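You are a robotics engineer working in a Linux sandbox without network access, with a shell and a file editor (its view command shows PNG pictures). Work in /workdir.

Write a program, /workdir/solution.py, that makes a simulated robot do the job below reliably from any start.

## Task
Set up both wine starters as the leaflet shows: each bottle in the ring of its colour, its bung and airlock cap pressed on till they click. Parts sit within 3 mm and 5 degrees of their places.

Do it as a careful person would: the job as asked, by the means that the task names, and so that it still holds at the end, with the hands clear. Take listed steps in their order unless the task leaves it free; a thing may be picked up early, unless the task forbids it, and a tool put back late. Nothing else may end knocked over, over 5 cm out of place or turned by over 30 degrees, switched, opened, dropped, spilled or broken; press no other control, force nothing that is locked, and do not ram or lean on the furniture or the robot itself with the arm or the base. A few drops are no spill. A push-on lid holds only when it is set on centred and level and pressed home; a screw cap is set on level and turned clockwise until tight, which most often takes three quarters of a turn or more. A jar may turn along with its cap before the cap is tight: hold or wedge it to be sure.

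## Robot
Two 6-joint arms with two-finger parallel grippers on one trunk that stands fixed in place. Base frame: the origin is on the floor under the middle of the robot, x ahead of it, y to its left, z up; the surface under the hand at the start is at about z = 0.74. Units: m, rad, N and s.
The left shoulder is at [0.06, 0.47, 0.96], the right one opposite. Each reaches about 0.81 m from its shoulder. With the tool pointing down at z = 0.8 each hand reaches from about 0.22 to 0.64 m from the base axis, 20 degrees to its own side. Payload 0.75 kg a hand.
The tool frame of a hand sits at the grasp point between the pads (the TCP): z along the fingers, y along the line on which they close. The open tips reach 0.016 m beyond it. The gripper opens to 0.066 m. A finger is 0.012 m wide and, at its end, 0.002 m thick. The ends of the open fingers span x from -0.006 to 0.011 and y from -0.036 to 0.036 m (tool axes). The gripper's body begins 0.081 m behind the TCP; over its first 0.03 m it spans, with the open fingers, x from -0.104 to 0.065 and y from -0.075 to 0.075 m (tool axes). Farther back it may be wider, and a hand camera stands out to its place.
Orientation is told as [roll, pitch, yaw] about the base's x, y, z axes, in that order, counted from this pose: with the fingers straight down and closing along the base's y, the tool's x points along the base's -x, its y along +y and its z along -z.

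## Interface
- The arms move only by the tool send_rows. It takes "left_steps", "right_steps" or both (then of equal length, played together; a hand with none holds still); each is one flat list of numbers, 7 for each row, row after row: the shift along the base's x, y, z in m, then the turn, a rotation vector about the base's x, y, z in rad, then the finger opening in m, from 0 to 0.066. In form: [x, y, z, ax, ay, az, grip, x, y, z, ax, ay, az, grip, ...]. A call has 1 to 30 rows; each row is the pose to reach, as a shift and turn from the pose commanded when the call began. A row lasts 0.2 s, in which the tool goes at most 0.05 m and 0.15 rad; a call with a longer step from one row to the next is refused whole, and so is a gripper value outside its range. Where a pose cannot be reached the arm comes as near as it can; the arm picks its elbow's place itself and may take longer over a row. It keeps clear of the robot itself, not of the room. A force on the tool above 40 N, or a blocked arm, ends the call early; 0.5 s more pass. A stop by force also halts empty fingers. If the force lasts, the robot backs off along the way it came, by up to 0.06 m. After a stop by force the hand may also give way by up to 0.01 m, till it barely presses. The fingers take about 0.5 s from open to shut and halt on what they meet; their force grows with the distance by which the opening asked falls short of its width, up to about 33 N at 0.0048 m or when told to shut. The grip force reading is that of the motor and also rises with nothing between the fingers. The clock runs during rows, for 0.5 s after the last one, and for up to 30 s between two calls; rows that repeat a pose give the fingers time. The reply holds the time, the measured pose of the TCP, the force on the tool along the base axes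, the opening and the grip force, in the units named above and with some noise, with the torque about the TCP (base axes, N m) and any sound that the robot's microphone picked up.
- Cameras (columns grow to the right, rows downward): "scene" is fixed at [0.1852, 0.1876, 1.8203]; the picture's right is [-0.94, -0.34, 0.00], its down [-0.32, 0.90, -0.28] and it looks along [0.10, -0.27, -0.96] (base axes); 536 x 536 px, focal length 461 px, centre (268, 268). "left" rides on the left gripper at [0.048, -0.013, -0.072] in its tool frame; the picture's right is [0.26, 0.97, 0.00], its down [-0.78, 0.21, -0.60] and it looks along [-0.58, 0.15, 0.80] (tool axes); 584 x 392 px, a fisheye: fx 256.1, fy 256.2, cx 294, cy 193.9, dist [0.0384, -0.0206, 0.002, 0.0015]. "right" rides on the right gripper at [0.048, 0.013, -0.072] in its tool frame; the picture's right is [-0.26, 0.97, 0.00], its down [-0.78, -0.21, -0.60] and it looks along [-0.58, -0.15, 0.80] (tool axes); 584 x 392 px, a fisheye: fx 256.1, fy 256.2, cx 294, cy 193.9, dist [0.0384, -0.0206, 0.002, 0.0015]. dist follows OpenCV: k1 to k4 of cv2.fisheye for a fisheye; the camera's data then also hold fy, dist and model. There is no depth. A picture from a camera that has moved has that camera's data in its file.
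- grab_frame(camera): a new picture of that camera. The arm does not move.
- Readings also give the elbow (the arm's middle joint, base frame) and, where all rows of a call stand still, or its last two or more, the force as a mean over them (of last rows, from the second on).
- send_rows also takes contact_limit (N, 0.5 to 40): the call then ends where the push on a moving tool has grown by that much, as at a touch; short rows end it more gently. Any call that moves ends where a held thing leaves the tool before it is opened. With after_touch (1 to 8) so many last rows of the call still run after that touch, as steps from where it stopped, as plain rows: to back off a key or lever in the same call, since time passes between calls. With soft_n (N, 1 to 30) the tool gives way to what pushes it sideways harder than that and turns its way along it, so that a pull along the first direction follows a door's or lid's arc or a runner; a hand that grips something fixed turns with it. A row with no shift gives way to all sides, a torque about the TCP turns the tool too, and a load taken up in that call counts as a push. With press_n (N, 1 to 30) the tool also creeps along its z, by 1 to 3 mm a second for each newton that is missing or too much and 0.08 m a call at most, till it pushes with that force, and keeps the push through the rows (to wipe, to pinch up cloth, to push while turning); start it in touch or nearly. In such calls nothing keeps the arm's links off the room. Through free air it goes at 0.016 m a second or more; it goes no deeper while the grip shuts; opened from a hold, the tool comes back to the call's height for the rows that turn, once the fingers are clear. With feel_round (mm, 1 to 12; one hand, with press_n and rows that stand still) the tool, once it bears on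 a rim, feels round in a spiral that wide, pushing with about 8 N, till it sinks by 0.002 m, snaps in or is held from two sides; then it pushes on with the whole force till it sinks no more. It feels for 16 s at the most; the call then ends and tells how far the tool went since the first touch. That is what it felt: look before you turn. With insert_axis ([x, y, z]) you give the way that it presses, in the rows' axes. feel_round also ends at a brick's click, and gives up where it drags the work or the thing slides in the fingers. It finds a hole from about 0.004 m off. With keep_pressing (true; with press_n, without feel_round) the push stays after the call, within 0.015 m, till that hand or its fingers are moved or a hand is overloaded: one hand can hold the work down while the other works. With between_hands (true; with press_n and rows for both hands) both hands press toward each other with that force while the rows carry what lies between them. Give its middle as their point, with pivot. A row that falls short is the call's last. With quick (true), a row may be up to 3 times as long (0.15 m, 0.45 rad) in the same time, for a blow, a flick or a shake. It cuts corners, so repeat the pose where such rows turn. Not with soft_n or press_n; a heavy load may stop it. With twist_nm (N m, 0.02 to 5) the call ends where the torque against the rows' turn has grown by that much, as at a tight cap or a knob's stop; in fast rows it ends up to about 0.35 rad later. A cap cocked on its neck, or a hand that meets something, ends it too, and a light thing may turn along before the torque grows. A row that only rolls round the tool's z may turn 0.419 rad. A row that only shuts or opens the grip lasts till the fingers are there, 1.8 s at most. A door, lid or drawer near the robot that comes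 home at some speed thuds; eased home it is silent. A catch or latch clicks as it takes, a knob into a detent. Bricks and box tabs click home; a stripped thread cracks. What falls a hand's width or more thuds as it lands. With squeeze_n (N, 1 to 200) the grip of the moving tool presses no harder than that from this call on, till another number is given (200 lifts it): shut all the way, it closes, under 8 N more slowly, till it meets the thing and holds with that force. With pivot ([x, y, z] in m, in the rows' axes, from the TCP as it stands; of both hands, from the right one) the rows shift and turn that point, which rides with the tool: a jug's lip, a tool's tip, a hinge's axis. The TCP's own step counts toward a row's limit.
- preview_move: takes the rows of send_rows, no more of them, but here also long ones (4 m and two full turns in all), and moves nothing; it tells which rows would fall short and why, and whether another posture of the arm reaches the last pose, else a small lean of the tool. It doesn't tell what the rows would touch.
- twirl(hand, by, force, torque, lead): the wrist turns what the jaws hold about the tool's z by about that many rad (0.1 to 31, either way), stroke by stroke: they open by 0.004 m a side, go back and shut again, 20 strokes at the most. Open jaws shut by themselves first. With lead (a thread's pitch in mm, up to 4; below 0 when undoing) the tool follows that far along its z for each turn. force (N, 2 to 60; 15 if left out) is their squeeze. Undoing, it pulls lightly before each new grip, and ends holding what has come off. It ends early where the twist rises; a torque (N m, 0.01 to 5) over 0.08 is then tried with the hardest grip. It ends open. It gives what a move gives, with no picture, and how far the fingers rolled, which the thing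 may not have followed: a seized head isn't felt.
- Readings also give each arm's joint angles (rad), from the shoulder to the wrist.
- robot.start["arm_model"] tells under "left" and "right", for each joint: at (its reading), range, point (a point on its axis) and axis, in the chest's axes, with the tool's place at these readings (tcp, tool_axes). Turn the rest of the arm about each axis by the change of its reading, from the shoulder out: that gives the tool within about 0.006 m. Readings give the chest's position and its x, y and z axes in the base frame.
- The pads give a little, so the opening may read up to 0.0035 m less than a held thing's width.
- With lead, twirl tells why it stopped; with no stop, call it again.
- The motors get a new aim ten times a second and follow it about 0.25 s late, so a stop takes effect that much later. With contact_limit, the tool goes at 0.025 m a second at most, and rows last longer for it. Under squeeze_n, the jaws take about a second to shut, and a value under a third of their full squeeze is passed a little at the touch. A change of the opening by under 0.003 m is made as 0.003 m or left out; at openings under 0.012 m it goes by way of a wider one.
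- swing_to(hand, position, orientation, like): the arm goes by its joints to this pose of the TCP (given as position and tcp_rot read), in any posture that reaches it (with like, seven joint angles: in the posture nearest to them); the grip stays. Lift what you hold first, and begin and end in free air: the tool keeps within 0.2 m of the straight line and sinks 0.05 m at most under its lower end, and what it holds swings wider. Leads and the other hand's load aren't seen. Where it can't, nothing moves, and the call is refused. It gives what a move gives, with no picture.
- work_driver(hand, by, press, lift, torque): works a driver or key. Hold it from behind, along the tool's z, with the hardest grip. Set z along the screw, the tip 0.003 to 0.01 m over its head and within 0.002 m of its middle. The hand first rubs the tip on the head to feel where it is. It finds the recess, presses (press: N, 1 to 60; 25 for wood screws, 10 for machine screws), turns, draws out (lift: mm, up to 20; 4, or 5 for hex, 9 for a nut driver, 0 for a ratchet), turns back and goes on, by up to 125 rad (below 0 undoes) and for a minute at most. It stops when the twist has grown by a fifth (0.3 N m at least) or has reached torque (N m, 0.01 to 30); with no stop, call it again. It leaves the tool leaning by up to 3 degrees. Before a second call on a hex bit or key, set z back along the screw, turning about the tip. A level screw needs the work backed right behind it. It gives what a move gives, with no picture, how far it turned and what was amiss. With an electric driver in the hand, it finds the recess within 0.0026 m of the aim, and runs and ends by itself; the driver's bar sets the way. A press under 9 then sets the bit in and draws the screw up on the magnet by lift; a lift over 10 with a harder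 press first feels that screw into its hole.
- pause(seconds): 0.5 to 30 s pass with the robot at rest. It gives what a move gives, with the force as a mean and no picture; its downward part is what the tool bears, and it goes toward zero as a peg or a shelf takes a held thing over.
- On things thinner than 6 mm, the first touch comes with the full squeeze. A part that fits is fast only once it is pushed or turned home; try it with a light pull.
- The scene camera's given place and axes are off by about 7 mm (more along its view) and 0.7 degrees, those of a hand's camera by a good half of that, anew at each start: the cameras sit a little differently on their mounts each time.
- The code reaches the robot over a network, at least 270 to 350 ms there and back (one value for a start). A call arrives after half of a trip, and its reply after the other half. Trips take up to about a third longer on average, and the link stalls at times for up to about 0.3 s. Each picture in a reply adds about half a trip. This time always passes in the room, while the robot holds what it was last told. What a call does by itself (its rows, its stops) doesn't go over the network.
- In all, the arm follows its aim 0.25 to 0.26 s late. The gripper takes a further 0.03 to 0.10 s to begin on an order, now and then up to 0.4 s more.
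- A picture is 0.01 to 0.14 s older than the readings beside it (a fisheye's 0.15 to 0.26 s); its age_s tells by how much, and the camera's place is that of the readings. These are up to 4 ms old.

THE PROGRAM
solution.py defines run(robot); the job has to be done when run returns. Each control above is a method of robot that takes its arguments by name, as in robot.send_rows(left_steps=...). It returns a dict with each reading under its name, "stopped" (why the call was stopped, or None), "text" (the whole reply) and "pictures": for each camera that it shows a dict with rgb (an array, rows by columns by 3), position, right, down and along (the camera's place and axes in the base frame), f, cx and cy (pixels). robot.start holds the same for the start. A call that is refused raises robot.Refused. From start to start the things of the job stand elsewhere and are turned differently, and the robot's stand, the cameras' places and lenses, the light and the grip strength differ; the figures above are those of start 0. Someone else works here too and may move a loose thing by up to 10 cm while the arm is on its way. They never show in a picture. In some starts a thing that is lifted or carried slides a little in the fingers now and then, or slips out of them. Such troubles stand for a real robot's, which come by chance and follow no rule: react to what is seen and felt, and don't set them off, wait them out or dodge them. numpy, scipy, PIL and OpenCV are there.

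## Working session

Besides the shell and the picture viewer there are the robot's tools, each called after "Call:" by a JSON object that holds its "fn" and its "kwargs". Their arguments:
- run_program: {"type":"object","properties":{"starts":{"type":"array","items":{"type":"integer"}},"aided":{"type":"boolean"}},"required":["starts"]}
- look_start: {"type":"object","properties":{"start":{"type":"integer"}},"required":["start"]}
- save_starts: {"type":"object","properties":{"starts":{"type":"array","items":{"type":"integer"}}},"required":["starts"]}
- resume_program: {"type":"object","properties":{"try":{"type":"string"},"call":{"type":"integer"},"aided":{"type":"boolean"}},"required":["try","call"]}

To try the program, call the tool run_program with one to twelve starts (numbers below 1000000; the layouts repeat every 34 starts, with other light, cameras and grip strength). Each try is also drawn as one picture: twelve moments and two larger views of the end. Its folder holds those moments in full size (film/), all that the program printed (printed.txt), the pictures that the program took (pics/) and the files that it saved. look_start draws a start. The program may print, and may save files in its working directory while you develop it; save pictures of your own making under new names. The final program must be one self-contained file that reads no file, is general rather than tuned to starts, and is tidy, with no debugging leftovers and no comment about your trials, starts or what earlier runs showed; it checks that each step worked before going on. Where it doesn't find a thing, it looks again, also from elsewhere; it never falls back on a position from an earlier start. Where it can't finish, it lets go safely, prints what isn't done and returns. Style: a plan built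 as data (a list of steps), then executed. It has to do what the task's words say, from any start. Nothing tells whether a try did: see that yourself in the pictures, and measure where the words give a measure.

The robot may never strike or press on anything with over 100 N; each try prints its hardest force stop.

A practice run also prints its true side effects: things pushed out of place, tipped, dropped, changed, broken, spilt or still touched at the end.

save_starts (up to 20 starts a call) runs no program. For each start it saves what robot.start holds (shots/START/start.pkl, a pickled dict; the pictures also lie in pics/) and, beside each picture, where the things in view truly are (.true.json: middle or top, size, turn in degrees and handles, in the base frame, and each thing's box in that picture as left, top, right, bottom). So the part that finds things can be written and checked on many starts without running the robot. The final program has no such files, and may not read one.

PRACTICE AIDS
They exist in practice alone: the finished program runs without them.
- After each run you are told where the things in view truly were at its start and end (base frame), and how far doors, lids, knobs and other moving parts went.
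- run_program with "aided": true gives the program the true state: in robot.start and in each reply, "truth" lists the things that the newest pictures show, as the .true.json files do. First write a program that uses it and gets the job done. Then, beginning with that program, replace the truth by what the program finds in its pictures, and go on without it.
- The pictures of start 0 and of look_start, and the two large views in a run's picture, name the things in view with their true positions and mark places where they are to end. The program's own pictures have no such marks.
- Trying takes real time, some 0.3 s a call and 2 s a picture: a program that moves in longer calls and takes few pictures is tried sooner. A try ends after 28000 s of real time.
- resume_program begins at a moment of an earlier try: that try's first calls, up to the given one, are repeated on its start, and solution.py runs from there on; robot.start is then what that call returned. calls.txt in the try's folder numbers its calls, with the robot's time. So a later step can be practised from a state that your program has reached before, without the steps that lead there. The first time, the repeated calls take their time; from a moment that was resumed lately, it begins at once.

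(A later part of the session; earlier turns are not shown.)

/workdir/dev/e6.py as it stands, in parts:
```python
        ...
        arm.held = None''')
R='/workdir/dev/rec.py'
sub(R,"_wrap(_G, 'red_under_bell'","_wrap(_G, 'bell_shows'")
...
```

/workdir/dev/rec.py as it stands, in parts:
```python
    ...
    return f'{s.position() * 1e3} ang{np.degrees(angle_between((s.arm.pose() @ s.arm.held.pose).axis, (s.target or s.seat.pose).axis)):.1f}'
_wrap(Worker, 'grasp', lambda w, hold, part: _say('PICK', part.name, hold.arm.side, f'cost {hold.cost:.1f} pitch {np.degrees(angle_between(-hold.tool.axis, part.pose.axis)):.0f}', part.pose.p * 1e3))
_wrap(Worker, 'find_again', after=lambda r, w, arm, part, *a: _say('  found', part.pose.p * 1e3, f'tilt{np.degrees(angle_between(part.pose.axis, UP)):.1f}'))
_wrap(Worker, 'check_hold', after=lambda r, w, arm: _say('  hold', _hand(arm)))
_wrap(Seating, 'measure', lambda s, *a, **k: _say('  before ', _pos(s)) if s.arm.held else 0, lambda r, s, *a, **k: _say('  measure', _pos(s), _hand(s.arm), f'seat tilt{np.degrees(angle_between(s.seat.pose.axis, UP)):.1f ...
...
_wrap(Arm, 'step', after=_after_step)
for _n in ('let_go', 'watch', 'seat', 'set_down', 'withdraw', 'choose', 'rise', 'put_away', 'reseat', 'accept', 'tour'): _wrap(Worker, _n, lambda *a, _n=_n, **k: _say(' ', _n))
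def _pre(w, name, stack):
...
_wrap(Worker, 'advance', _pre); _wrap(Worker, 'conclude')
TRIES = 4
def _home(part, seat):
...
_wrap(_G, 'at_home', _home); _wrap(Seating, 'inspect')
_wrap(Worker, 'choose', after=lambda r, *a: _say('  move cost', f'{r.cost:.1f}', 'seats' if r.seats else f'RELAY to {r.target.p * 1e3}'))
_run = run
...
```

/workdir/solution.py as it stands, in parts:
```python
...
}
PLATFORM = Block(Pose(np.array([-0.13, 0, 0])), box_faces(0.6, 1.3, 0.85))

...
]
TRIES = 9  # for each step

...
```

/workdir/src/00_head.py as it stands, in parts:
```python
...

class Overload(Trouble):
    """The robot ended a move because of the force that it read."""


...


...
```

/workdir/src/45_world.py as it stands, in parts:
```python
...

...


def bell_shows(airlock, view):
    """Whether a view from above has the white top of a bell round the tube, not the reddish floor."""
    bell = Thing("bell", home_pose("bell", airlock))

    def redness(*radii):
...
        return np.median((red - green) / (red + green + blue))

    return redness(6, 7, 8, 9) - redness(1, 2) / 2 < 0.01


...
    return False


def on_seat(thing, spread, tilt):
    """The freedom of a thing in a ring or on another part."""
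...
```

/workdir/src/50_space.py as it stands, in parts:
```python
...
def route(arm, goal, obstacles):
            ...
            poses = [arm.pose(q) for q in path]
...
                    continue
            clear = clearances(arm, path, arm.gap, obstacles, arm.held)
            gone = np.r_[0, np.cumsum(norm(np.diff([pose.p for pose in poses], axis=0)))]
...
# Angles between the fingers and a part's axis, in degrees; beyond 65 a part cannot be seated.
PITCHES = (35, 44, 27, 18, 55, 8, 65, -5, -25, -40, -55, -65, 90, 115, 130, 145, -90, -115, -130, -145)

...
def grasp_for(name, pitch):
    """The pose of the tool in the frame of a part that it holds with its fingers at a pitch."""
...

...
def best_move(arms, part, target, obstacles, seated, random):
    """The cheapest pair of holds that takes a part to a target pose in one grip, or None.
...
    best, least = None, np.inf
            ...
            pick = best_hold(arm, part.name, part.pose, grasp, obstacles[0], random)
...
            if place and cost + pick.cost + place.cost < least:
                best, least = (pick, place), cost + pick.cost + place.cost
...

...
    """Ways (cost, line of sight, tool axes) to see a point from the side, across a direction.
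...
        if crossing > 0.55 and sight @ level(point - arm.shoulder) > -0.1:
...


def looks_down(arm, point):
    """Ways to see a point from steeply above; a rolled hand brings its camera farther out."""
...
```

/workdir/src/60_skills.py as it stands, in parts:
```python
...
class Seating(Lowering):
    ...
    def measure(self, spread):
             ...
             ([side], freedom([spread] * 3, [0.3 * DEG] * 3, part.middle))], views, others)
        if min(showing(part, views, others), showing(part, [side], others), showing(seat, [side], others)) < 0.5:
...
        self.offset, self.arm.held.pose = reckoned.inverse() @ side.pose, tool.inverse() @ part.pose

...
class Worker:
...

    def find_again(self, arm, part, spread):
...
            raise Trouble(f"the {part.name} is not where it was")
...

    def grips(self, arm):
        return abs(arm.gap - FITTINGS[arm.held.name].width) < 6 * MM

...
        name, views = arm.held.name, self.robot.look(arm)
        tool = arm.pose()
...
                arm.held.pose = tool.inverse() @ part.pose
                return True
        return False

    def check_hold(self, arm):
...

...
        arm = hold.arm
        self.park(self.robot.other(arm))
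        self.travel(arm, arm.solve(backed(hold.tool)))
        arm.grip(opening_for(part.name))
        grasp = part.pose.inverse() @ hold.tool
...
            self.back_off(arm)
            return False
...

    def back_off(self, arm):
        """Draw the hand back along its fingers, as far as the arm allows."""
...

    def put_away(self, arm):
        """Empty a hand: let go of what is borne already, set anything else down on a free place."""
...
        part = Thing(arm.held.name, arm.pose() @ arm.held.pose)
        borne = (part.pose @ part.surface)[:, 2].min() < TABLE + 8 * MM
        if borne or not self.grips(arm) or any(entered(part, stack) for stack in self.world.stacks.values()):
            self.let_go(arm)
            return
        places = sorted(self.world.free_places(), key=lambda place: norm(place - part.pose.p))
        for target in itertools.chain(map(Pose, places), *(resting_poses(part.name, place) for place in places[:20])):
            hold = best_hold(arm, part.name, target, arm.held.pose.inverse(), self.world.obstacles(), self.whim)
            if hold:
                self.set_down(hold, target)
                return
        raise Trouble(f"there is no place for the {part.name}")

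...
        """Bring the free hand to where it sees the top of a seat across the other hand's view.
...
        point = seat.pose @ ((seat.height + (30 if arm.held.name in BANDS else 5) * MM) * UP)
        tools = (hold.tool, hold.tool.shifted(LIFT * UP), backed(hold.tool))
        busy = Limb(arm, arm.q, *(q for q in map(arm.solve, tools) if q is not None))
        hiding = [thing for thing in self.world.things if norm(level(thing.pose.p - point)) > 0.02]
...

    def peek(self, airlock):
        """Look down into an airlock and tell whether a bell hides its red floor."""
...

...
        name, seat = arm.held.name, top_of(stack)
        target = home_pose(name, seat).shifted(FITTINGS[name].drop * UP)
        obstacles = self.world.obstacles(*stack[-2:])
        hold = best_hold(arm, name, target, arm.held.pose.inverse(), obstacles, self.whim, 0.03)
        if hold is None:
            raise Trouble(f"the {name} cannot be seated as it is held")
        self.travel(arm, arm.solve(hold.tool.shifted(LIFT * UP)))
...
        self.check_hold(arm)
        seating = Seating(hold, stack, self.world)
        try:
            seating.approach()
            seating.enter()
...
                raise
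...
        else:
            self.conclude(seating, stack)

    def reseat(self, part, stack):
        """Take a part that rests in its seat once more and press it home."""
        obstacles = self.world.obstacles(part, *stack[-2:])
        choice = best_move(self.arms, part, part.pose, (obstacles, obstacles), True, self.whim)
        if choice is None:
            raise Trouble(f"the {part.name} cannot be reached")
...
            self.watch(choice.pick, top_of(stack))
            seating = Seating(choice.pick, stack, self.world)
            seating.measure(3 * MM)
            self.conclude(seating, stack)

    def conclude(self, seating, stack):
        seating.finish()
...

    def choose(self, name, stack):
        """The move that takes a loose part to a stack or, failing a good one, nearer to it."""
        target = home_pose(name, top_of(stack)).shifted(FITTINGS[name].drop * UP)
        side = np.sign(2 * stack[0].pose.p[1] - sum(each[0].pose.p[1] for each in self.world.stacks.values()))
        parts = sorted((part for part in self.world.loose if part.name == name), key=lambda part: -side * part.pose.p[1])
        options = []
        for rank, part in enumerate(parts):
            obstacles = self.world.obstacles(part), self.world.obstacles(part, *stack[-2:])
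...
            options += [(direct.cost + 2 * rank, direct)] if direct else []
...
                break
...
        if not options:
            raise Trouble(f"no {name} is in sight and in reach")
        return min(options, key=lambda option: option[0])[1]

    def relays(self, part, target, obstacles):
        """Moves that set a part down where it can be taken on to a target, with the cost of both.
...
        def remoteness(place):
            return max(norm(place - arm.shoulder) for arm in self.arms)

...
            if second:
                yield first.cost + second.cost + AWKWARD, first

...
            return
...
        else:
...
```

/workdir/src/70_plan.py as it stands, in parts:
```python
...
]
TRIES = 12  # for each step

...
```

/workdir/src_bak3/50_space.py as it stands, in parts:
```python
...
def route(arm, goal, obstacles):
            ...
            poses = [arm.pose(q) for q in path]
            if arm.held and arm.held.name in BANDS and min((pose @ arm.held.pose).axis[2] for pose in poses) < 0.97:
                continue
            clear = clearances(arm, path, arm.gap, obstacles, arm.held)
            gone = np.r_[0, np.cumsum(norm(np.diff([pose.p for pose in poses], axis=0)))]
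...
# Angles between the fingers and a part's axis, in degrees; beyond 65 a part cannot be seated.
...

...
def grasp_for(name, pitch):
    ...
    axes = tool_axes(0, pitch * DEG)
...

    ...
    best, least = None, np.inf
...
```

```bash
cd /workdir/dev && grep -n "def identify\|def lying_pose\|def lies" ../src/*.py && python3 - <<'E'
from ed import *
sub('00','''class Overload(Trouble):
    """The robot ended a move because of the force that it read."""
''','''class Overload(Trouble):
    """The robot ended a move because of the force that it read."""


class PoorView(Trouble):
    """The watching camera does not show things well enough from where it is."""
''')
# ---- which end is which
between('45','def bell_shows(','def on_seat(','''def colours_round(thing, view, radii, heights, angles):
    """The colours at points of a thing, given in millimetres, by radius, height and angle."""
    radius, height, angle = grid(radii, heights, angles).T
    points = thing.pose @ (MM * np.column_stack([radius * np.cos(angle), radius * np.sin(angle), height]))
    return view.colours(view.project(points)[None]).reshape(len(radii), len(heights), len(angles), 3)


def bell_shows(airlock, view):
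    """Whether a view from above has the white top of a bell round the tube, not the reddish floor."""
    bell = Thing("bell", home_pose("bell", airlock))

    def redness(*radii):
        red, green, blue = colours_round(bell, view, radii, [bell.height / MM], np.arange(36) * 10 * DEG).T
        return np.median((red - green) / (red + green + blue))

    return redness(6, 7, 8, 9) - redness(1, 2) / 2 < 0.01


def wrong_way_round(part, view):
    """Whether a bell or a cap, whose outlines are alike at both ends, lies end for end."""
    return False


''')
# ---- holds
sub('50','PITCHES = (35, 44, 27, 18, 55, 8, 65, -5, -25, -40, -55, 90,','PITCHES = (35, 44, 27, 18, 55, 8, 65, -5, -25, -40, -55, -65, 90,')
sub('50','''    axes = tool_axes(0, pitch * DEG)
    return Pose(FITTINGS[name].grip * UP - axes @ PAD, axes)''','''    axes, grip = tool_axes(0, pitch * DEG), FITTINGS[name].grip
    if abs(pitch) > 90:
        grip = min(grip, Thing(name, None).height - 10 * MM)
    return Pose(grip * UP - axes @ PAD, axes)''')
sub('50','''            if arm.held and arm.held.name in BANDS and min((pose @ arm.held.pose).axis[2] for pose in poses) < 0.97:
                continue
''','''            if arm.held and arm.held.name in BANDS:
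                leans = [angle_between((pose @ arm.held.pose).axis, UP) for pose in poses]
                if max(leans) > leans[0] + 13 * DEG:
                    continue
''')
between('50','def looks_across(','def looks_down(','''def looks_across(arm, point, direction, backdrops, tried):
    """Ways (cost, line of sight, tool axes) to see a point from the side, across a direction.
    Lines of sight that end on a backdrop, or that are like ones tried before, cost more."""
    around = point + 35 * MM * np.vstack([np.eye(3), -np.eye(3)])
    for azimuth, dip in grid(np.arange(0, 360, 15), (24, 36, 50)) * DEG:
        sight, crossing = about_z(azimuth) @ about_y(dip)[:, 0], abs(np.sin(azimuth - bearing(direction)))
        if crossing > 0.55 and sight @ level(point - arm.shoulder) > -0.1:
            cost = 3 * (1 - crossing) + dip / (40 * DEG)
            cost += 1.5 * sum(other.pierced(around, point + sight).mean() for other in backdrops)
            cost += 2 * sum(angle_between(sight, other) < 22 * DEG for other in tried)
            for aside, tip in ((0, 16), (-25, 12), (25, 12)):
                yield cost + abs(aside) / 60, sight, tool_axes(azimuth + aside * DEG, (90 - tip) * DEG - dip)


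''')
sub('60','''        if min(showing(part, views, others), showing(part, [side], others), showing(seat, [side], others)) < 0.5:
            raise Trouble(f"the {self.name} and the {seat.name} do not show as they should")
''','''        if min(showing(part, views, others), showing(part, [side], others), showing(seat, [side], others)) < 0.5:
            raise PoorView(f"the {self.name} and the {seat.name} do not show as they should")
''')
between('60','    def find_again(','    def back_off(','''    def find_again(self, arm, part, spread):
        """Correct the pose of a loose part by a look from close by; returns that view."""
        views, motions = self.robot.look(arm), np.hstack([on_table(part, spread), freedom([0, 0, spread / 2])])
        if locate(part, motions, views, self.world.things) < 0.75:
            raise Trouble(f"the {part.name} is not where it was")
        return views[0]

    def grips(self, arm):
        return abs(arm.gap - FITTINGS[arm.held.name].width) < 6 * MM

    def finds_in_hand(self, arm):
        """Whether the part shows in the hand. Notes how it sits there, for it may have slid or swung."""
        name, views = arm.held.name, self.robot.look(arm)
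        tool = arm.pose()
        usual = tool @ arm.held.pose
        room = Thing(name, None).height - (arm.held.pose.inverse() @ PAD)[2]
        slid = [usual.shifted(-slide * usual.axis) for slide in np.arange(0, room + 5 * MM, 8 * MM)]
        for poses, size, least in (([usual], 1, 1.1), ([usual, *slid], 2.5, 0.8)):
            shown, part = identify(name, poses, lambda _: size * in_hand(tool), views, ())
            if shown > least and self.grips(arm):
                arm.held.pose = tool.inverse() @ part.pose
                return True
        return False

    def check_hold(self, arm):
        if not self.finds_in_hand(arm):
            raise Trouble(f"the {arm.held.name} is not in the hand as it should be")

    def reach_for(self, hold, part):
        """Bring the open hand before a part and tell whether that lies the way round it was thought to."""
        arm = hold.arm
        self.park(self.robot.other(arm))
        self.travel(arm, arm.solve(backed(hold.tool)))
        arm.grip(opening_for(part.name))
        grasp = part.pose.inverse() @ hold.tool
        self.find_again(arm, part, 6 * MM)
        arm.glide(backed(part.pose @ grasp, BACK_OFF / 2), 0.3)
        if wrong_way_round(part, self.find_again(arm, part, 3 * MM)):
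            part.pose = part.end_for_end()
            self.back_off(arm)
            return False
        hold.tool = part.pose @ grasp
        return True

    def grasp(self, hold, part, squeeze):
        """Close in on the part before the hand, look once more and take hold of it."""
        arm, grasp = hold.arm, part.pose.inverse() @ hold.tool
        arm.glide(backed(hold.tool, 4 * MM), 0.3)
        self.find_again(arm, part, 2 * MM)
        arm.settle(part.pose @ grasp, PAD, FITTINGS[part.name].play)
        arm.grip(0, squeeze)
        held = arm.pose().inverse() @ part.pose
        arm.held = Thing(part.name, held.shifted([0, -(held @ ((grasp @ PAD)[2] * UP))[1], 0]))
        self.world.loose.remove(part)
        self.check_hold(arm)

    def pick(self, hold, part):
        arm, fitting = hold.arm, FITTINGS[part.name]
        self.grasp(hold, part, fitting.squeeze)
        arm.payload, self.robot.clicks = fitting.weight, 0
        arm.glide(arm.pose().shifted(LIFT * UP), 0.25)
        self.check_hold(arm)

    def stand_up(self, hold, bottle):
        """Raise a lying bottle by its neck in a light grip, so that it swings upright, and set it down."""
        arm, fitting = hold.arm, FITTINGS[bottle.name]
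        self.grasp(hold, bottle, 8)
        path = raised(arm, arm.q, TABLE + fitting.grip + LIFT)
        if path is None:
            raise Trouble(f"the {bottle.name} cannot be raised")
        arm.payload = fitting.weight
        arm.follow(path, 0.25)
        arm.grip(0, fitting.squeeze)
        hanging = arm.pose() @ arm.held.pose
        arm.held.pose = arm.pose().inverse() @ hanging.turned(turn_onto(hanging.axis, UP), arm.pose() @ PAD)
        self.put_away(arm)

''')
between('60','    def put_away(','    def peek(','''    def put_away(self, arm):
        """Empty a hand: let go of what is borne already, set anything else down on a free place."""
        self.finds_in_hand(arm)
        part = Thing(arm.held.name, arm.pose() @ arm.held.pose)
        borne = (part.pose @ part.surface)[:, 2].min() < TABLE + 8 * MM
        if borne or not self.grips(arm) or any(entered(part, stack) for stack in self.world.stacks.values()):
            self.let_go(arm)
            return
        places = sorted(self.world.free_places(), key=lambda place: norm(place - part.pose.p))
        for target in itertools.chain(map(Pose, places), *(resting_poses(part.name, place) for place in places[:20])):
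            hold = best_hold(arm, part.name, target, arm.held.pose.inverse(), self.world.obstacles(), self.whim)
            if hold:
                self.set_down(hold, target)
                return
        raise Trouble(f"there is no place for the {part.name}")

    def watch(self, hold, seat, tried=()):
        """Bring the free hand to where it sees the top of a seat across the other hand's view.
        Returns its line of sight, which differs from those tried before."""
        arm, helper, furniture = hold.arm, self.robot.other(hold.arm), self.world.furniture
        point = seat.pose @ ((seat.height + (30 if arm.held.name in BANDS else 5) * MM) * UP)
        tools = (hold.tool, hold.tool.shifted(LIFT * UP), backed(hold.tool))
        busy = Limb(arm, arm.q, *(q for q in map(arm.solve, tools) if q is not None))
        hiding = [thing for thing in self.world.things if norm(level(thing.pose.p - point)) > 0.02]
        looks = looks_across(helper, point, point - (hold.tool @ arm.mount).p, furniture, tried)
        self.travel(helper, outlook(helper, point, looks, [*self.world.obstacles(), busy], hiding + furniture, self.whim))
        return point - (helper.pose() @ helper.mount).p

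''')
between('60','    def seat(self','    def conclude(','''    def seat(self, arm, stack, tried=()):
        """Put the held part on top of a stack; where the watching hand sees too little, move it."""
        name, seat = arm.held.name, top_of(stack)
        target = home_pose(name, seat).shifted(FITTINGS[name].drop * UP)
        obstacles = self.world.obstacles(*stack[-2:])
        hold = best_hold(arm, name, target, arm.held.pose.inverse(), obstacles, self.whim, 0.03)
        if hold is None:
            raise Trouble(f"the {name} cannot be seated as it is held")
        self.travel(arm, arm.solve(hold.tool.shifted(LIFT * UP)))
        sight = self.watch(hold, seat, tried)
        self.check_hold(arm)
        seating = Seating(hold, stack, self.world)
        try:
            seating.approach()
            seating.enter()
        except PoorView:
            if len(tried) == 2:
                raise
            arm.glide(seating.goal(FITTINGS[name].home + FITTINGS[name].drop + LIFT), 0.25)
            self.seat(arm, stack, (*tried, sight))
        else:
            self.conclude(seating, stack)

    def reseat(self, part, stack):
        """Take a part that rests in its seat once more and press it home."""
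        obstacles = self.world.obstacles(part, *stack[-2:])
        choice = best_move(self.arms, part, part.pose, (obstacles, obstacles), True, self.whim)
        if choice is None:
            raise Trouble(f"the {part.name} cannot be reached")
        if self.reach_for(choice.pick, part):
            self.grasp(choice.pick, part, FITTINGS[part.name].squeeze)
            self.watch(choice.pick, top_of(stack))
            seating = Seating(choice.pick, stack, self.world)
            seating.measure(3 * MM)
            self.conclude(seating, stack)

''')
between('60','    def choose(',None,'''    def choose(self, name, stack):
        """The move that takes a loose part to a stack or, failing a good one, nearer to it."""
        target = home_pose(name, top_of(stack)).shifted(FITTINGS[name].drop * UP)
        side = np.sign(2 * stack[0].pose.p[1] - sum(each[0].pose.p[1] for each in self.world.stacks.values()))
        parts = sorted((part for part in self.world.loose if part.name == name), key=lambda part: -side * part.pose.p[1])
        options = []
        for rank, part in enumerate(parts):
            obstacles = self.world.obstacles(part), self.world.obstacles(part, *stack[-2:])
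            fallen = name in BANDS and part.lies
            direct = best_move(self.arms, part, None if fallen else target, obstacles, not fallen, self.whim)
            options += [(direct.cost + 2 * rank, direct)] if direct else []
            if fallen or min((cost for cost, _ in options), default=np.inf) < AWKWARD:
                break
            options += [(cost + 2 * rank, first) for cost, first in itertools.islice(self.relays(part, target, obstacles), 10)]
        if not options:
            raise Trouble(f"no {name} is in sight and in reach")
        return min(options, key=lambda option: option[0])[1]

    def relays(self, part, target, obstacles):
        """Moves that set a part down where it can be taken on to a target, with the cost of both.
        It is set upright if one grip can do that, and else laid on its side."""
        def remoteness(place):
            return max(norm(place - arm.shoulder) for arm in self.arms)

        places = sorted(self.world.free_places(), key=remoteness)[:24]
        upright = [Pose(place) for place in places if part.pose.axis[2] > -0.5]
        lying = [pose for place in places for pose in resting_poses(part.name, place, 45 * DEG)[2:] if part.pose.axis[2] < 0.85]
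        for pose in upright + lying:
            first = best_move(self.arms, part, pose, obstacles[:1] * 2, False, self.whim)
            second = first and best_move(self.arms, Thing(part.name, pose), target, obstacles, True, self.whim)
            if second:
                yield first.cost + second.cost + AWKWARD, first

    def carry_out(self, move, stack):
        if move.target is None:
            self.stand_up(move.pick, move.part)
            return
        self.pick(move.pick, move.part)
        if move.seats:
            self.seat(move.pick.arm, stack)
        else:
            self.set_down(move.place, move.target)

    def advance(self, name, stack):
        """Do the next thing that brings a part of that name onto a stack."""
        part = next((part for part in self.world.loose if entered(part, stack)), None)
        if name == "bell" and self.variety and self.peek(top_of(stack)):
            part = part or Thing(name, home_pose(name, top_of(stack)))
        if part and at_home(part, top_of(stack)) and self.is_fast(part):
            self.accept(part, stack)
        elif part:
            self.reseat(part, stack)
        else:
            choice = self.choose(name, stack)
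            if self.reach_for(choice.pick, choice.part):
                self.carry_out(choice, stack)


''')
sub('50','''    """The cheapest pair of holds that takes a part to a target pose in one grip, or None."""''',
'''    """The cheapest pair of holds that takes a part to a target pose in one grip, or None.
    With no target, the part is only to be taken up."""''')
sub('50','''            place = pick and best_hold(arm, part.name, target, grasp, obstacles[1], random)
''','''            place = pick and target and best_hold(arm, part.name, target, grasp, obstacles[1], random)
            place = place if target else pick
''')
sub('50','''            place = pick and target and best_hold(arm, part.name, target, grasp, obstacles[1], random)
            place = place if target else pick
''','''            place = best_hold(arm, part.name, target, grasp, obstacles[1], random) if pick and target else pick
''')
sub('70','TRIES = 9','TRIES = 12')
E
grep -n "pitch - FITTINGS" -A3 ../src/50_space.py
```

```text
../src/10_shapes.py:59:    def lies(self):
../src/40_survey.py:208:def lying_pose(name, place, heading):
../src/40_survey.py:244:def identify(name, poses, freedom_of, views, others):
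164:    costs = sorted((min(abs(pitch - FITTINGS[part.name].pitch) / 22, 3), pitch) for pitch in PITCHES)
165-    for (cost, pitch), arm in itertools.product(costs, arms):
166-        if cost < least - 0.7 and not (seated and abs(pitch) > 65):
167-            grasp = grasp_for(part.name, pitch)
```

```bash
cd /workdir/dev && python3 - <<'E'
from ed import *
sub('50','''    costs = sorted((min(abs(pitch - FITTINGS[part.name].pitch) / 22, 3), pitch) for pitch in PITCHES)
''','''    swing = 0 if target else 90
    costs = sorted((min(abs(pitch - swing * np.sign(pitch) - FITTINGS[part.name].pitch) / 22, 3), pitch) for pitch in PITCHES)
''')
sub('50','With no target, the part is only to be taken up.','With no target, a lying part is only to be taken up, and will swing upright in the grip.')
between('45','def wrong_way_round(','def on_seat(','''def wrong_way_round(part, view):
    """Whether a bell or a cap, whose outline is alike at both ends, is end for end to its pose.
    Seen from an end, the open one has a dark inside; seen from the side, the closed one has a groove."""
    if part.name not in BORES:
        return False
    eye, bore, height = unit(part.pose.inverse() @ view.pose.p - part.height / 2 * UP), BORES[part.name], part.height / MM
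    if abs(eye[2]) > 0.4:
        radii, angles = (bore - 1.4, bore + 1.4), np.arange(36) * 10 * DEG
        inside, rim = colours_round(part, view, radii, [height * (eye[2] > 0)], angles).sum(-1)
        return (np.median(inside / rim) < 0.85) == (eye[2] > 0)

    def groove(heights):
        light = colours_round(part, view, [part.radius / MM], heights, bearing(eye) + np.arange(-40, 41, 5) * DEG)[0].mean((1, 2))
        return np.max(np.minimum(light[:-8], light[8:]) / light[4:-4]) - 1

    from_end = np.arange(0.5, 6, 0.3)
    return groove(from_end) > groove(height - from_end) + 0.02


''')
sub('45','PLATFORM =','''BORES = {"bell": 8.4, "cap": 17.8}  # the radius of the open end, in millimetres
PLATFORM =''')
sub('/workdir/dev/rec.py',"_wrap(Worker, 'grasp', lambda w, hold, part:","_wrap(Worker, 'reach_for', lambda w, hold, part:")
sub('/workdir/dev/rec.py',"_wrap(Worker, 'check_hold', after=lambda r, w, arm: _say('  hold', _hand(arm)))","""def _htrue(arm):
    p = Thing(arm.held.name, arm.pose() @ arm.held.pose); t = _truth(p, .06)
    return f"true {(np.array(t['centre']) - p.middle) * 1e3} tilt {t['tilt']}" if t else ''
_wrap(Worker, 'finds_in_hand', after=lambda r, w, arm: _say('  hold', r, _hand(arm), _htrue(arm)))
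def _truth(thing, d=.03):
    c = [t for t in _LOG[-1].get('reply', {}).get('truth') or [] if t['name'] == _TN.get(thing.name) and norm(np.array(t['centre']) - thing.middle) < d]
    return min(c, key=lambda t: norm(np.array(t['centre']) - thing.middle)) if c else None
_wrap(_G, 'wrong_way_round', after=lambda r, part, view: _say('  WAY', r, part.name, 'fit', len(_FITS) - 1, f'tilt {np.degrees(angle_between(part.pose.axis, UP)):.0f}', 'true', (_truth(part) or {}).get('tilt')) if part.name in BORES else 0)""")
sub('/workdir/dev/rec.py',"'reseat', 'accept', 'tour')","'reseat', 'accept', 'tour', 'stand_up')")
sub('/workdir/dev/rec.py',"'seats' if r.seats else f'RELAY to {r.target.p * 1e3}'","'seats' if r.seats else f'RELAY to {r.target.p * 1e3} z{r.target.axis[2]:.1f}' if r.target else 'STAND'")
sub('/workdir/dev/rec.py',"TRIES = 4","TRIES = 6")
E
cat > sab.py <<'E'


# ---- development sabotage: drop each named part once on its way to its seat
_RND = np.random.default_rng(); _DROPPED = Counter(); _ARMED = [None]
_seat0, _travel0 = Worker.seat, Worker.travel
def _seat(w, arm, stack, tried=()):
    key = (arm.held.name, stack[0].name); _ARMED[0] = arm.held.name in DROP and not _DROPPED[key]; _DROPPED[key] += 1
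    return _seat0(w, arm, stack, tried)
def _travel(w, arm, goal):
    if _ARMED[0] and arm.held and goal is not None:
        _ARMED[0] = False; legs = route(arm, goal, [*w.world.obstacles(), Limb(w.robot.other(arm))])
        n = int(_RND.uniform(0.15, 0.85) * sum(map(len, legs))) + 1
        for leg in legs:
            if n > 0: arm.follow(leg[:n], 0.6)
            n -= len(leg)
        _say('DROPPED', arm.held.name, (arm.pose() @ arm.held.pose).p * 1e3); arm.grip(OPEN); arm.grip(0, 8)
        raise Trouble('dropped on purpose')
    return _travel0(w, arm, goal)
Worker.seat, Worker.travel = _seat, _travel
E
cat > ../sab.sh <<'E'
#!/bin/sh
cd /workdir; ./build.sh; cat dev/sab.py >> solution.py; printf '%s\n' "$@" >> solution.py
E
chmod +x ../sab.sh; ../sab.sh "DROP = ('plum bottle', 'apple bottle', 'bung')" "PLAN = PLAN[:4]"; python3 p3.py 3 4 | tail -15
```

```text
2063 solution.py
3 plum:l65c3.5/112d19 appl:l35c0.9/77d29 bung:r35c0.2/91d22 bung:l35c0.4/92d22 airl:r35c0.7/91d22 airl:l35c1.1/107d18 bell:r44c0.8/92d22 pk79d15 RELAY-bell:r35c1.0 bell:l44c0.8/92d22 pk79d15 cap:r44c1.7/92d22 cap:l44c1.7/92d22 8
```

Call:
{"fn": "run_program", "kwargs": {"starts": [0,1,5,7], "aided": true}}

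```text
start 0: the program ran to its end; ended at 1112 s after 625 calls; force stops 0; side effects: none; picture: runs/026_start0/film.png
truly, at the start (base frame, m): bottle board middle [0.399, -0.058, 0.756], turned 28.0 degrees; plum starter bottle middle [0.449, 0.349, 0.819], turned 39.0 degrees; airlock middle [0.286, -0.234, 0.779], turned -111.0 degrees; airlock bell middle [0.464, 0.117, 0.755], turned 177.0 degrees; apple starter bottle middle [0.409, 0.231, 0.819], turned -175.0 degrees; airlock middle [0.464, -0.456, 0.758], turned 16.0 degrees; airlock bell middle [0.345, -0.317, 0.755], turned -178.0 degrees; bored bung middle [0.233, 0.11, 0.754], turned 120.0 degrees; airlock cap middle [0.269, -0.4, 0.746], turned -110.0 degrees; bored bung middle [0.606, 0.184, 0.754], turned 100.0 degrees; airlock cap middle [0.625, -0.126, 0.746], turned 101.0 degrees; drilled block middle [0.45, -0.309, 0.754], turned -76.0 degrees
truly, at the end (base frame, m): bottle board middle [0.399, -0.06, 0.756], turned 28.0 degrees; plum starter bottle middle [0.335, -0.09, 0.833], turned 75.0 degrees; airlock middle [0.286, -0.234, 0.779], turned -111.0 degrees; airlock bell middle [0.238, -0.027, 0.755], turned -161.0 degrees; apple starter bottle middle [0.458, -0.024, 0.833], turned -169.0 degrees; airlock middle [0.464, -0.456, 0.758], turned 16.0 degrees; airlock bell middle [0.345, -0.317, 0.755], turned -178.0 degrees; bored bung middle [0.335, -0.09, 0.911], turned -122.0 degrees; airlock cap middle [0.269, -0.4, 0.746], turned -110.0 degrees; bored bung middle [0.458, -0.024, 0.91], turned 59.0 degrees; airlock cap middle [0.625, -0.126, 0.746], turned 101.0 degrees; drilled block middle [0.45, -0.309, 0.754], turned -76.0 degrees
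Trouble with the plum bottle at the purple ring: dropped on purpose
Trouble with the plum bottle at the purple ring: the left arm was stopped in row 2 (left hand): the held thing left the tool; the commanded pose is now the measured one
Trouble with the apple bottle at the yellow ring: dropped on purpose
Trouble with the bung at the purple ring: dropped on purpose
Trouble with the bung at the yellow ring: dropped on purpose
Both wine starters are set up.

start 1: the program ran to its end; ended at 1410 s after 759 calls; force stops 0; side effects: none; picture: runs/026_start1/film.png
truly, at the start (base frame, m): bottle board middle [0.515, -0.031, 0.756], turned -110.0 degrees; plum starter bottle middle [0.42, 0.267, 0.819], turned -11.0 degrees; airlock middle [0.402, -0.28, 0.779], turned 32.0 degrees; airlock bell middle [0.286, -0.017, 0.755], turned 49.0 degrees; apple starter bottle middle [0.498, 0.403, 0.819], turned 25.0 degrees; airlock middle [0.238, -0.406, 0.779], turned 42.0 degrees; airlock bell middle [0.267, -0.077, 0.755], turned 79.0 degrees; bored bung middle [0.435, 0.169, 0.754], turned -88.0 degrees; airlock cap middle [0.253, -0.144, 0.746], turned 91.0 degrees; bored bung middle [0.328, 0.206, 0.754], turned 88.0 degrees; airlock cap middle [0.633, -0.305, 0.746], turned 149.0 degrees; drilled block middle [0.485, -0.275, 0.754], turned -90.0 degrees
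truly, at the end (base frame, m): bottle board middle [0.514, -0.032, 0.756], turned -110.0 degrees; plum starter bottle middle [0.542, 0.032, 0.833], turned -89.0 degrees; airlock middle [0.402, -0.28, 0.779], turned 32.0 degrees; airlock bell middle [0.286, -0.017, 0.755], turned 49.0 degrees; apple starter bottle middle [0.494, -0.098, 0.833], turned -94.0 degrees; airlock middle [0.238, -0.406, 0.779], turned 42.0 degrees; airlock bell middle [0.267, -0.077, 0.755], turned 79.0 degrees; bored bung middle [0.494, -0.098, 0.911], turned -94.0 degrees; airlock cap middle [0.253, -0.144, 0.746], turned 91.0 degrees; bored bung middle [0.542, 0.032, 0.911], turned 32.0 degrees; airlock cap middle [0.633, -0.305, 0.746], turned 149.0 degrees
Trouble with the plum bottle at the purple ring: dropped on purpose
Trouble with the plum bottle at the purple ring: the plum bottle is not in the hand as it should be
Trouble with the plum bottle at the purple ring: the plum bottle is not where it was
Trouble with the apple bottle at the yellow ring: dropped on purpose
Trouble with the bung at the purple ring: dropped on purpose
Trouble with the bung at the yellow ring: dropped on purpose
Both wine starters are set up.

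start 5: the program ran to its end; ended at 1014 s after 552 calls; force stops 1, the hardest at 40 N; side effects: none; picture: runs/026_start5/film.png
truly, at the start (base frame, m): bottle board middle [0.453, 0.029, 0.756], turned -89.0 degrees; plum starter bottle middle [0.368, 0.302, 0.819], turned 18.0 degrees; airlock middle [0.558, -0.121, 0.779], turned -160.0 degrees; airlock bell middle [0.302, -0.339, 0.755], turned -165.0 degrees; apple starter bottle middle [0.6, 0.017, 0.819], turned -158.0 degrees; airlock middle [0.428, -0.156, 0.779], turned 133.0 degrees; airlock bell middle [0.397, -0.316, 0.755], turned -112.0 degrees; bored bung middle [0.546, 0.264, 0.754], turned -89.0 degrees; airlock cap middle [0.318, -0.04, 0.746], turned 15.0 degrees; bored bung middle [0.29, 0.045, 0.754], turned 57.0 degrees; airlock cap middle [0.62, -0.193, 0.746], turned 48.0 degrees; drilled block middle [0.535, -0.275, 0.754], turned -90.0 degrees
truly, at the end (base frame, m): bottle board middle [0.453, 0.027, 0.756], turned -88.0 degrees; plum starter bottle middle [0.455, 0.096, 0.833], turned -79.0 degrees; airlock middle [0.558, -0.121, 0.779], turned -160.0 degrees; airlock bell middle [0.302, -0.339, 0.755], turned -165.0 degrees; apple starter bottle middle [0.637, 0.006, 0.771], turned -35.0 degrees; airlock middle [0.428, -0.156, 0.779], turned 133.0 degrees; airlock bell middle [0.397, -0.316, 0.755], turned -112.0 degrees; bored bung middle [0.546, 0.264, 0.754], turned -89.0 degrees; airlock cap middle [0.318, -0.04, 0.746], turned 15.0 degrees; bored bung middle [0.29, 0.045, 0.754], turned 57.0 degrees; airlock cap middle [0.62, -0.193, 0.746], turned 48.0 degrees
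Trouble with the plum bottle at the purple ring: dropped on purpose
Trouble with the plum bottle at the purple ring: the left arm was stopped in row 24 (left hand): the held thing left the tool; the commanded pose is now the measured one
Trouble with the apple bottle at the yellow ring: dropped on purpose
Trouble with the apple bottle at the yellow ring: no apple bottle is in sight and in reach
Trouble with the apple bottle at the yellow ring: no apple bottle is in sight and in reach
Trouble with the apple bottle at the yellow ring: no apple bottle is in sight and in reach
Trouble with the apple bottle at the yellow ring: no apple bottle is in sight and in reach
Trouble with the apple bottle at the yellow ring: no apple bottle is in sight and in reach
Not done: apple bottle at the yellow ring; bung at the purple ring; bung at the yellow ring

start 7: the program ran to its end; ended at 1007 s after 541 calls; force stops 0; side effects: none; picture: runs/026_start7/film.png
truly, at the start (base frame, m): bottle board middle [0.531, -0.026, 0.756], turned -112.0 degrees; plum starter bottle middle [0.335, 0.342, 0.819], turned -111.0 degrees; airlock middle [0.369, -0.014, 0.779], turned -31.0 degrees; airlock bell middle [0.402, -0.445, 0.755], turned -172.0 degrees; apple starter bottle middle [0.302, 0.066, 0.819], turned -174.0 degrees; airlock middle [0.58, -0.243, 0.779], turned -25.0 degrees; airlock bell middle [0.403, -0.232, 0.755], turned -180.0 degrees; bored bung middle [0.42, 0.196, 0.754], turned -94.0 degrees; airlock cap middle [0.352, -0.094, 0.746], turned -119.0 degrees; bored bung middle [0.632, 0.278, 0.754], turned -134.0 degrees; airlock cap middle [0.226, -0.119, 0.746], turned -163.0 degrees; drilled block middle [0.485, -0.275, 0.754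], turned -90.0 degrees
truly, at the end (base frame, m): bottle board middle [0.53, -0.027, 0.756], turned -111.0 degrees; plum starter bottle middle [0.558, 0.036, 0.833], turned 136.0 degrees; airlock middle [0.292, -0.001, 0.758], turned -99.0 degrees; airlock bell middle [0.402, -0.445, 0.755], turned -172.0 degrees; apple starter bottle middle [0.471, -0.013, 0.785], turned 92.0 degrees; airlock middle [0.58, -0.243, 0.779], turned -25.0 degrees; airlock bell middle [0.403, -0.232, 0.755], turned -180.0 degrees; bored bung middle [0.42, 0.196, 0.754], turned -94.0 degrees; airlock cap middle [0.352, -0.094, 0.746], turned -119.0 degrees; bored bung middle [0.632, 0.278, 0.754], turned -134.0 degrees; airlock cap middle [0.226, -0.119, 0.746], turned -163.0 degrees
Trouble with the plum bottle at the purple ring: dropped on purpose
Trouble with the apple bottle at the yellow ring: dropped on purpose
Trouble with the apple bottle at the yellow ring: no apple bottle is in sight and in reach
Trouble with the apple bottle at the yellow ring: no apple bottle is in sight and in reach
Trouble with the apple bottle at the yellow ring: no apple bottle is in sight and in reach
Trouble with the apple bottle at the yellow ring: no apple bottle is in sight and in reach
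Trouble with the apple bottle at the yellow ring: the apple bottle is not where it was
Not done: apple bottle at the yellow ring; bung at the purple ring; bung at the yellow ring
```

```bash
cd /workdir && cat > tr.sh <<'E'
#!/bin/sh
# digest of a run's traces
for f in /workdir/runs/$1*/trace.txt; do echo "== $f"; grep "TROUBLE\|DROPPED\|RELAY\|STAND\|stand_up\|WAY True\|accept\|REFUSED\|hold False\|!!\|end;${2:+\|$2}" $f | grep -v "'snap'}" | cut -c1-${W:-170}; done
E
chmod +x tr.sh; ./tr.sh 026 'PICK'
```

```text
== /workdir/runs/026_start0/trace.txt
[54 95s] PICK plum bottle left cost 0.1 pitch 27 [453.4 342.9 739.8]
[73 137s] DROPPED plum bottle [441.6 199.  930.5]
[74 138s]    !! {'heard': 'thud'}
[75 144s] TROUBLE in seat : dropped on purpose
[78 147s]   hold False pad-on-part h138.1 r0.4 tilt0.7 gap0.0 
[129 238s]   move cost 4.3 STAND
[129 238s] PICK plum bottle left cost 2.0 pitch 115 [428.8 132.1 772.8]
[136 259s]   stand_up
[145 276s]    !! {'stopped': 'stopped in row 2 (left hand): the held thing left the tool; the commanded pose is now the measured one', 'stopped in row 2 (left hand)': 'th
[146 277s] TROUBLE in stand_up : the left arm was stopped in row 2 (left hand): the held thing left the tool; the commanded pose is now the measured one
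[148 278s]   hold False pad-on-part h140.4 r2.1 tilt90.1 gap0.0 
[193 362s] PICK plum bottle left cost 0.1 pitch 27 [525.   62.  739.1]
[246 446s]   accept
[247 454s] PICK apple bottle left cost 0.1 pitch 27 [411.6 227.6 738.5]
[265 482s] DROPPED apple bottle [463.1  81.1 804.5]
[267 489s] TROUBLE in seat : dropped on purpose
[269 490s]   hold False pad-on-part h138.6 r0.7 tilt0.8 gap0.1 
[323 590s] PICK apple bottle left cost 0.2 pitch 27 [464.8  82.1 741.2]
[371 665s]   accept
[372 671s] PICK bung left cost 0.3 pitch 35 [234.6 107.4 739.3]
[394 713s] DROPPED bung [285.    2.1 930.1]
[395 714s]    !! {'heard': 'thud'}
[396 719s] TROUBLE in seat : dropped on purpose
[398 721s]   hold False pad-on-part h26.8 r1.5 tilt0.9 gap0.6 
[439 797s] PICK bung left cost 0.4 pitch 35 [297.   18.7 739.1]
[496 887s]   accept
[497 892s] PICK bung left cost 0.2 pitch 35 [607.4 177.3 739.3]
[519 927s] DROPPED bung [583.2 119.5 928.9]
[520 929s]    !! {'heard': 'thud'}
[521 934s] TROUBLE in seat : dropped on purpose
[523 935s]   hold False pad-on-part h27.9 r2.2 tilt2.1 gap0.3 
[570 1019s] PICK bung left cost 0.3 pitch 35 [581.3 122.  739.3]
[623 1101s]   accept
[625 1112s] end; cpu 57
== /workdir/runs/026_start1/trace.txt
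[54 96s] PICK plum bottle left cost 0.3 pitch 35 [423.6 266.1 739.4]
[72 133s] DROPPED plum bottle [481.3 181.1 797.9]
[74 140s] TROUBLE in seat : dropped on purpose
[76 141s]   hold False pad-on-part h137.5 r0.8 tilt1.0 gap0.0 
[127 235s]   move cost 1.7 STAND
[127 235s] PICK plum bottle left cost 0.3 pitch 130 [510.7 180.3 770.3]
[134 254s]   stand_up
[148 273s]   hold False pad-on-part h138.8 r2.7 tilt91.4 gap39.3 true [-4.8  2.9 -1.1] tilt 90
[148 273s] TROUBLE in stand_up : the plum bottle is not in the hand as it should be
[150 275s]   hold False pad-on-part h138.8 r2.7 tilt91.4 gap39.3 true [-4.8  2.8 -1.1] tilt 90
[198 364s]   move cost 2.5 STAND
[198 364s] PICK plum bottle left cost 0.8 pitch 130 [507.7 180.9 774. ]
[205 383s]   stand_up
[208 387s] TROUBLE in find_again : the plum bottle is not where it was
[257 481s]   move cost 2.3 STAND
[257 481s] PICK plum bottle left cost 1.0 pitch 115 [508.6 180.3 770.8]
[264 500s]   stand_up
[284 538s] PICK plum bottle left cost 0.4 pitch 35 [593.4 247.2 740.8]
[335 610s]   accept
[336 617s] PICK apple bottle left cost 0.4 pitch 55 [503.4 403.5 740.1]
[356 657s] DROPPED apple bottle [491.9  49.4 974.5]
[357 659s]    !! {'heard': 'thud'}
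[358 664s] TROUBLE in seat : dropped on purpose
[360 666s]   hold False pad-on-part h137.3 r2.4 tilt1.6 gap0.0 
[414 767s]   move cost 1.3 STAND
[414 767s] PICK apple bottle left cost 0.5 pitch 115 [386.9  94.1 774.6]
[422 790s]   stand_up
[448 843s] PICK apple bottle right cost 0.4 pitch 18 [260.5  68.  743.2]
[500 924s]   accept
[501 930s] PICK bung left cost 0.3 pitch 35 [330.5 205.9 740.3]
[522 972s] DROPPED bung [357.4 182.6 891. ]
[523 974s]    !! {'heard': 'thud'}
[524 979s] TROUBLE in seat : dropped on purpose
[526 981s]   hold False pad-on-part h26.4 r0.4 tilt1.4 gap0.0 
[577 1080s] PICK bung left cost 0.4 pitch 35 [357.5 184.9 740.2]
[631 1168s]   accept
[632 1174s] PICK bung left cost 0.5 pitch 55 [439.5 168.8 739. ]
[650 1207s] DROPPED bung [467.3  91.1 899.2]
[651 1209s]    !! {'heard': 'thud'}
[652 1215s] TROUBLE in seat : dropped on purpose
[654 1216s]   hold False pad-on-part h27.1 r2.8 tilt1.3 gap0.0 
[704 1312s] PICK bung left cost 0.7 pitch 55 [466.7  94.7 739.9]
[757 1398s]   accept
[759 1410s] end; cpu 60
== /workdir/runs/026_start5/trace.txt
[54 96s] PICK plum bottle left cost 0.0 pitch 18 [367.7 301.  740. ]
[73 134s] DROPPED plum bottle [435.9 170.1 804. ]
[75 142s] TROUBLE in seat : dropped on purpose
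[77 143s]   hold False pad-on-part h138.9 r0.5 tilt0.6 gap0.0 
[128 235s]   move cost 1.4 STAND
[128 235s] PICK plum bottle left cost 0.6 pitch 65 [407.7 204.6 773.3]
[135 255s]   stand_up
[143 272s]    !! {'stopped': 'stopped in row 24 (left hand): the held thing left the tool; the commanded pose is now the measured one', 'stopped in row 24 (left hand)': '
[144 273s] TROUBLE in stand_up : the left arm was stopped in row 24 (left hand): the held thing left the tool; the commanded pose is now the measured one
[146 274s]   hold False pad-on-part h137.4 r2.1 tilt89.8 gap0.0 
[194 364s] PICK plum bottle left cost 0.1 pitch 18 [374.8 327.3 739.9]
[246 441s]   accept
[247 448s] PICK apple bottle left cost 0.9 pitch 44 [598.7  13.3 739.4]
[265 473s]    !! {'stopped': 'stopped in row 4 (left hand): the force on the tool passed its limit at 40 N (the readings are from after the stop); the commanded pose is n
[268 481s] DROPPED apple bottle [496.5 -21.2 810.1]
[270 488s] TROUBLE in seat : dropped on purpose
[272 489s]   hold False pad-on-part h140.1 r1.0 tilt1.6 gap0.5 
[320 575s] TROUBLE in choose : no apple bottle is in sight and in reach
[370 669s] TROUBLE in choose : no apple bottle is in sight and in reach
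[458 836s] TROUBLE in choose : no apple bottle is in sight and in reach
[505 924s] TROUBLE in choose : no apple bottle is in sight and in reach
[552 1013s] TROUBLE in choose : no apple bottle is in sight and in reach
[552 1013s] end; cpu 66
== /workdir/runs/026_start7/trace.txt
[54 94s] PICK plum bottle left cost 0.3 pitch 35 [331.1 343.9 739.7]
[74 134s] DROPPED plum bottle [416.4 259.3 812.2]
[76 141s] TROUBLE in seat : dropped on purpose
[78 142s]   hold False pad-on-part h137.6 r2.7 tilt1.2 gap0.0 
[132 239s] PICK plum bottle left cost 0.4 pitch 35 [417.8 259.4 739. ]
[190 330s]   accept
[191 336s] PICK apple bottle right cost 0.0 pitch 18 [298.4  69.3 740.5]
[211 374s] DROPPED apple bottle [393.1 -24.5 855.8]
[213 380s] TROUBLE in seat : dropped on purpose
[215 382s]   hold False pad-on-part h138.0 r1.4 tilt2.5 gap0.0 
[266 473s] TROUBLE in choose : no apple bottle is in sight and in reach
[313 564s] TROUBLE in choose : no apple bottle is in sight and in reach
[357 644s] TROUBLE in choose : no apple bottle is in sight and in reach
[442 798s] TROUBLE in choose : no apple bottle is in sight and in reach
[527 967s]   move cost 7.8 STAND
[527 967s] PICK apple bottle left cost 3.4 pitch 130 [392.8  15.3 761.8]
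[535 991s]   stand_up
[538 996s] TROUBLE in find_again : the apple bottle is not where it was
[541 1007s] end; cpu 83
```

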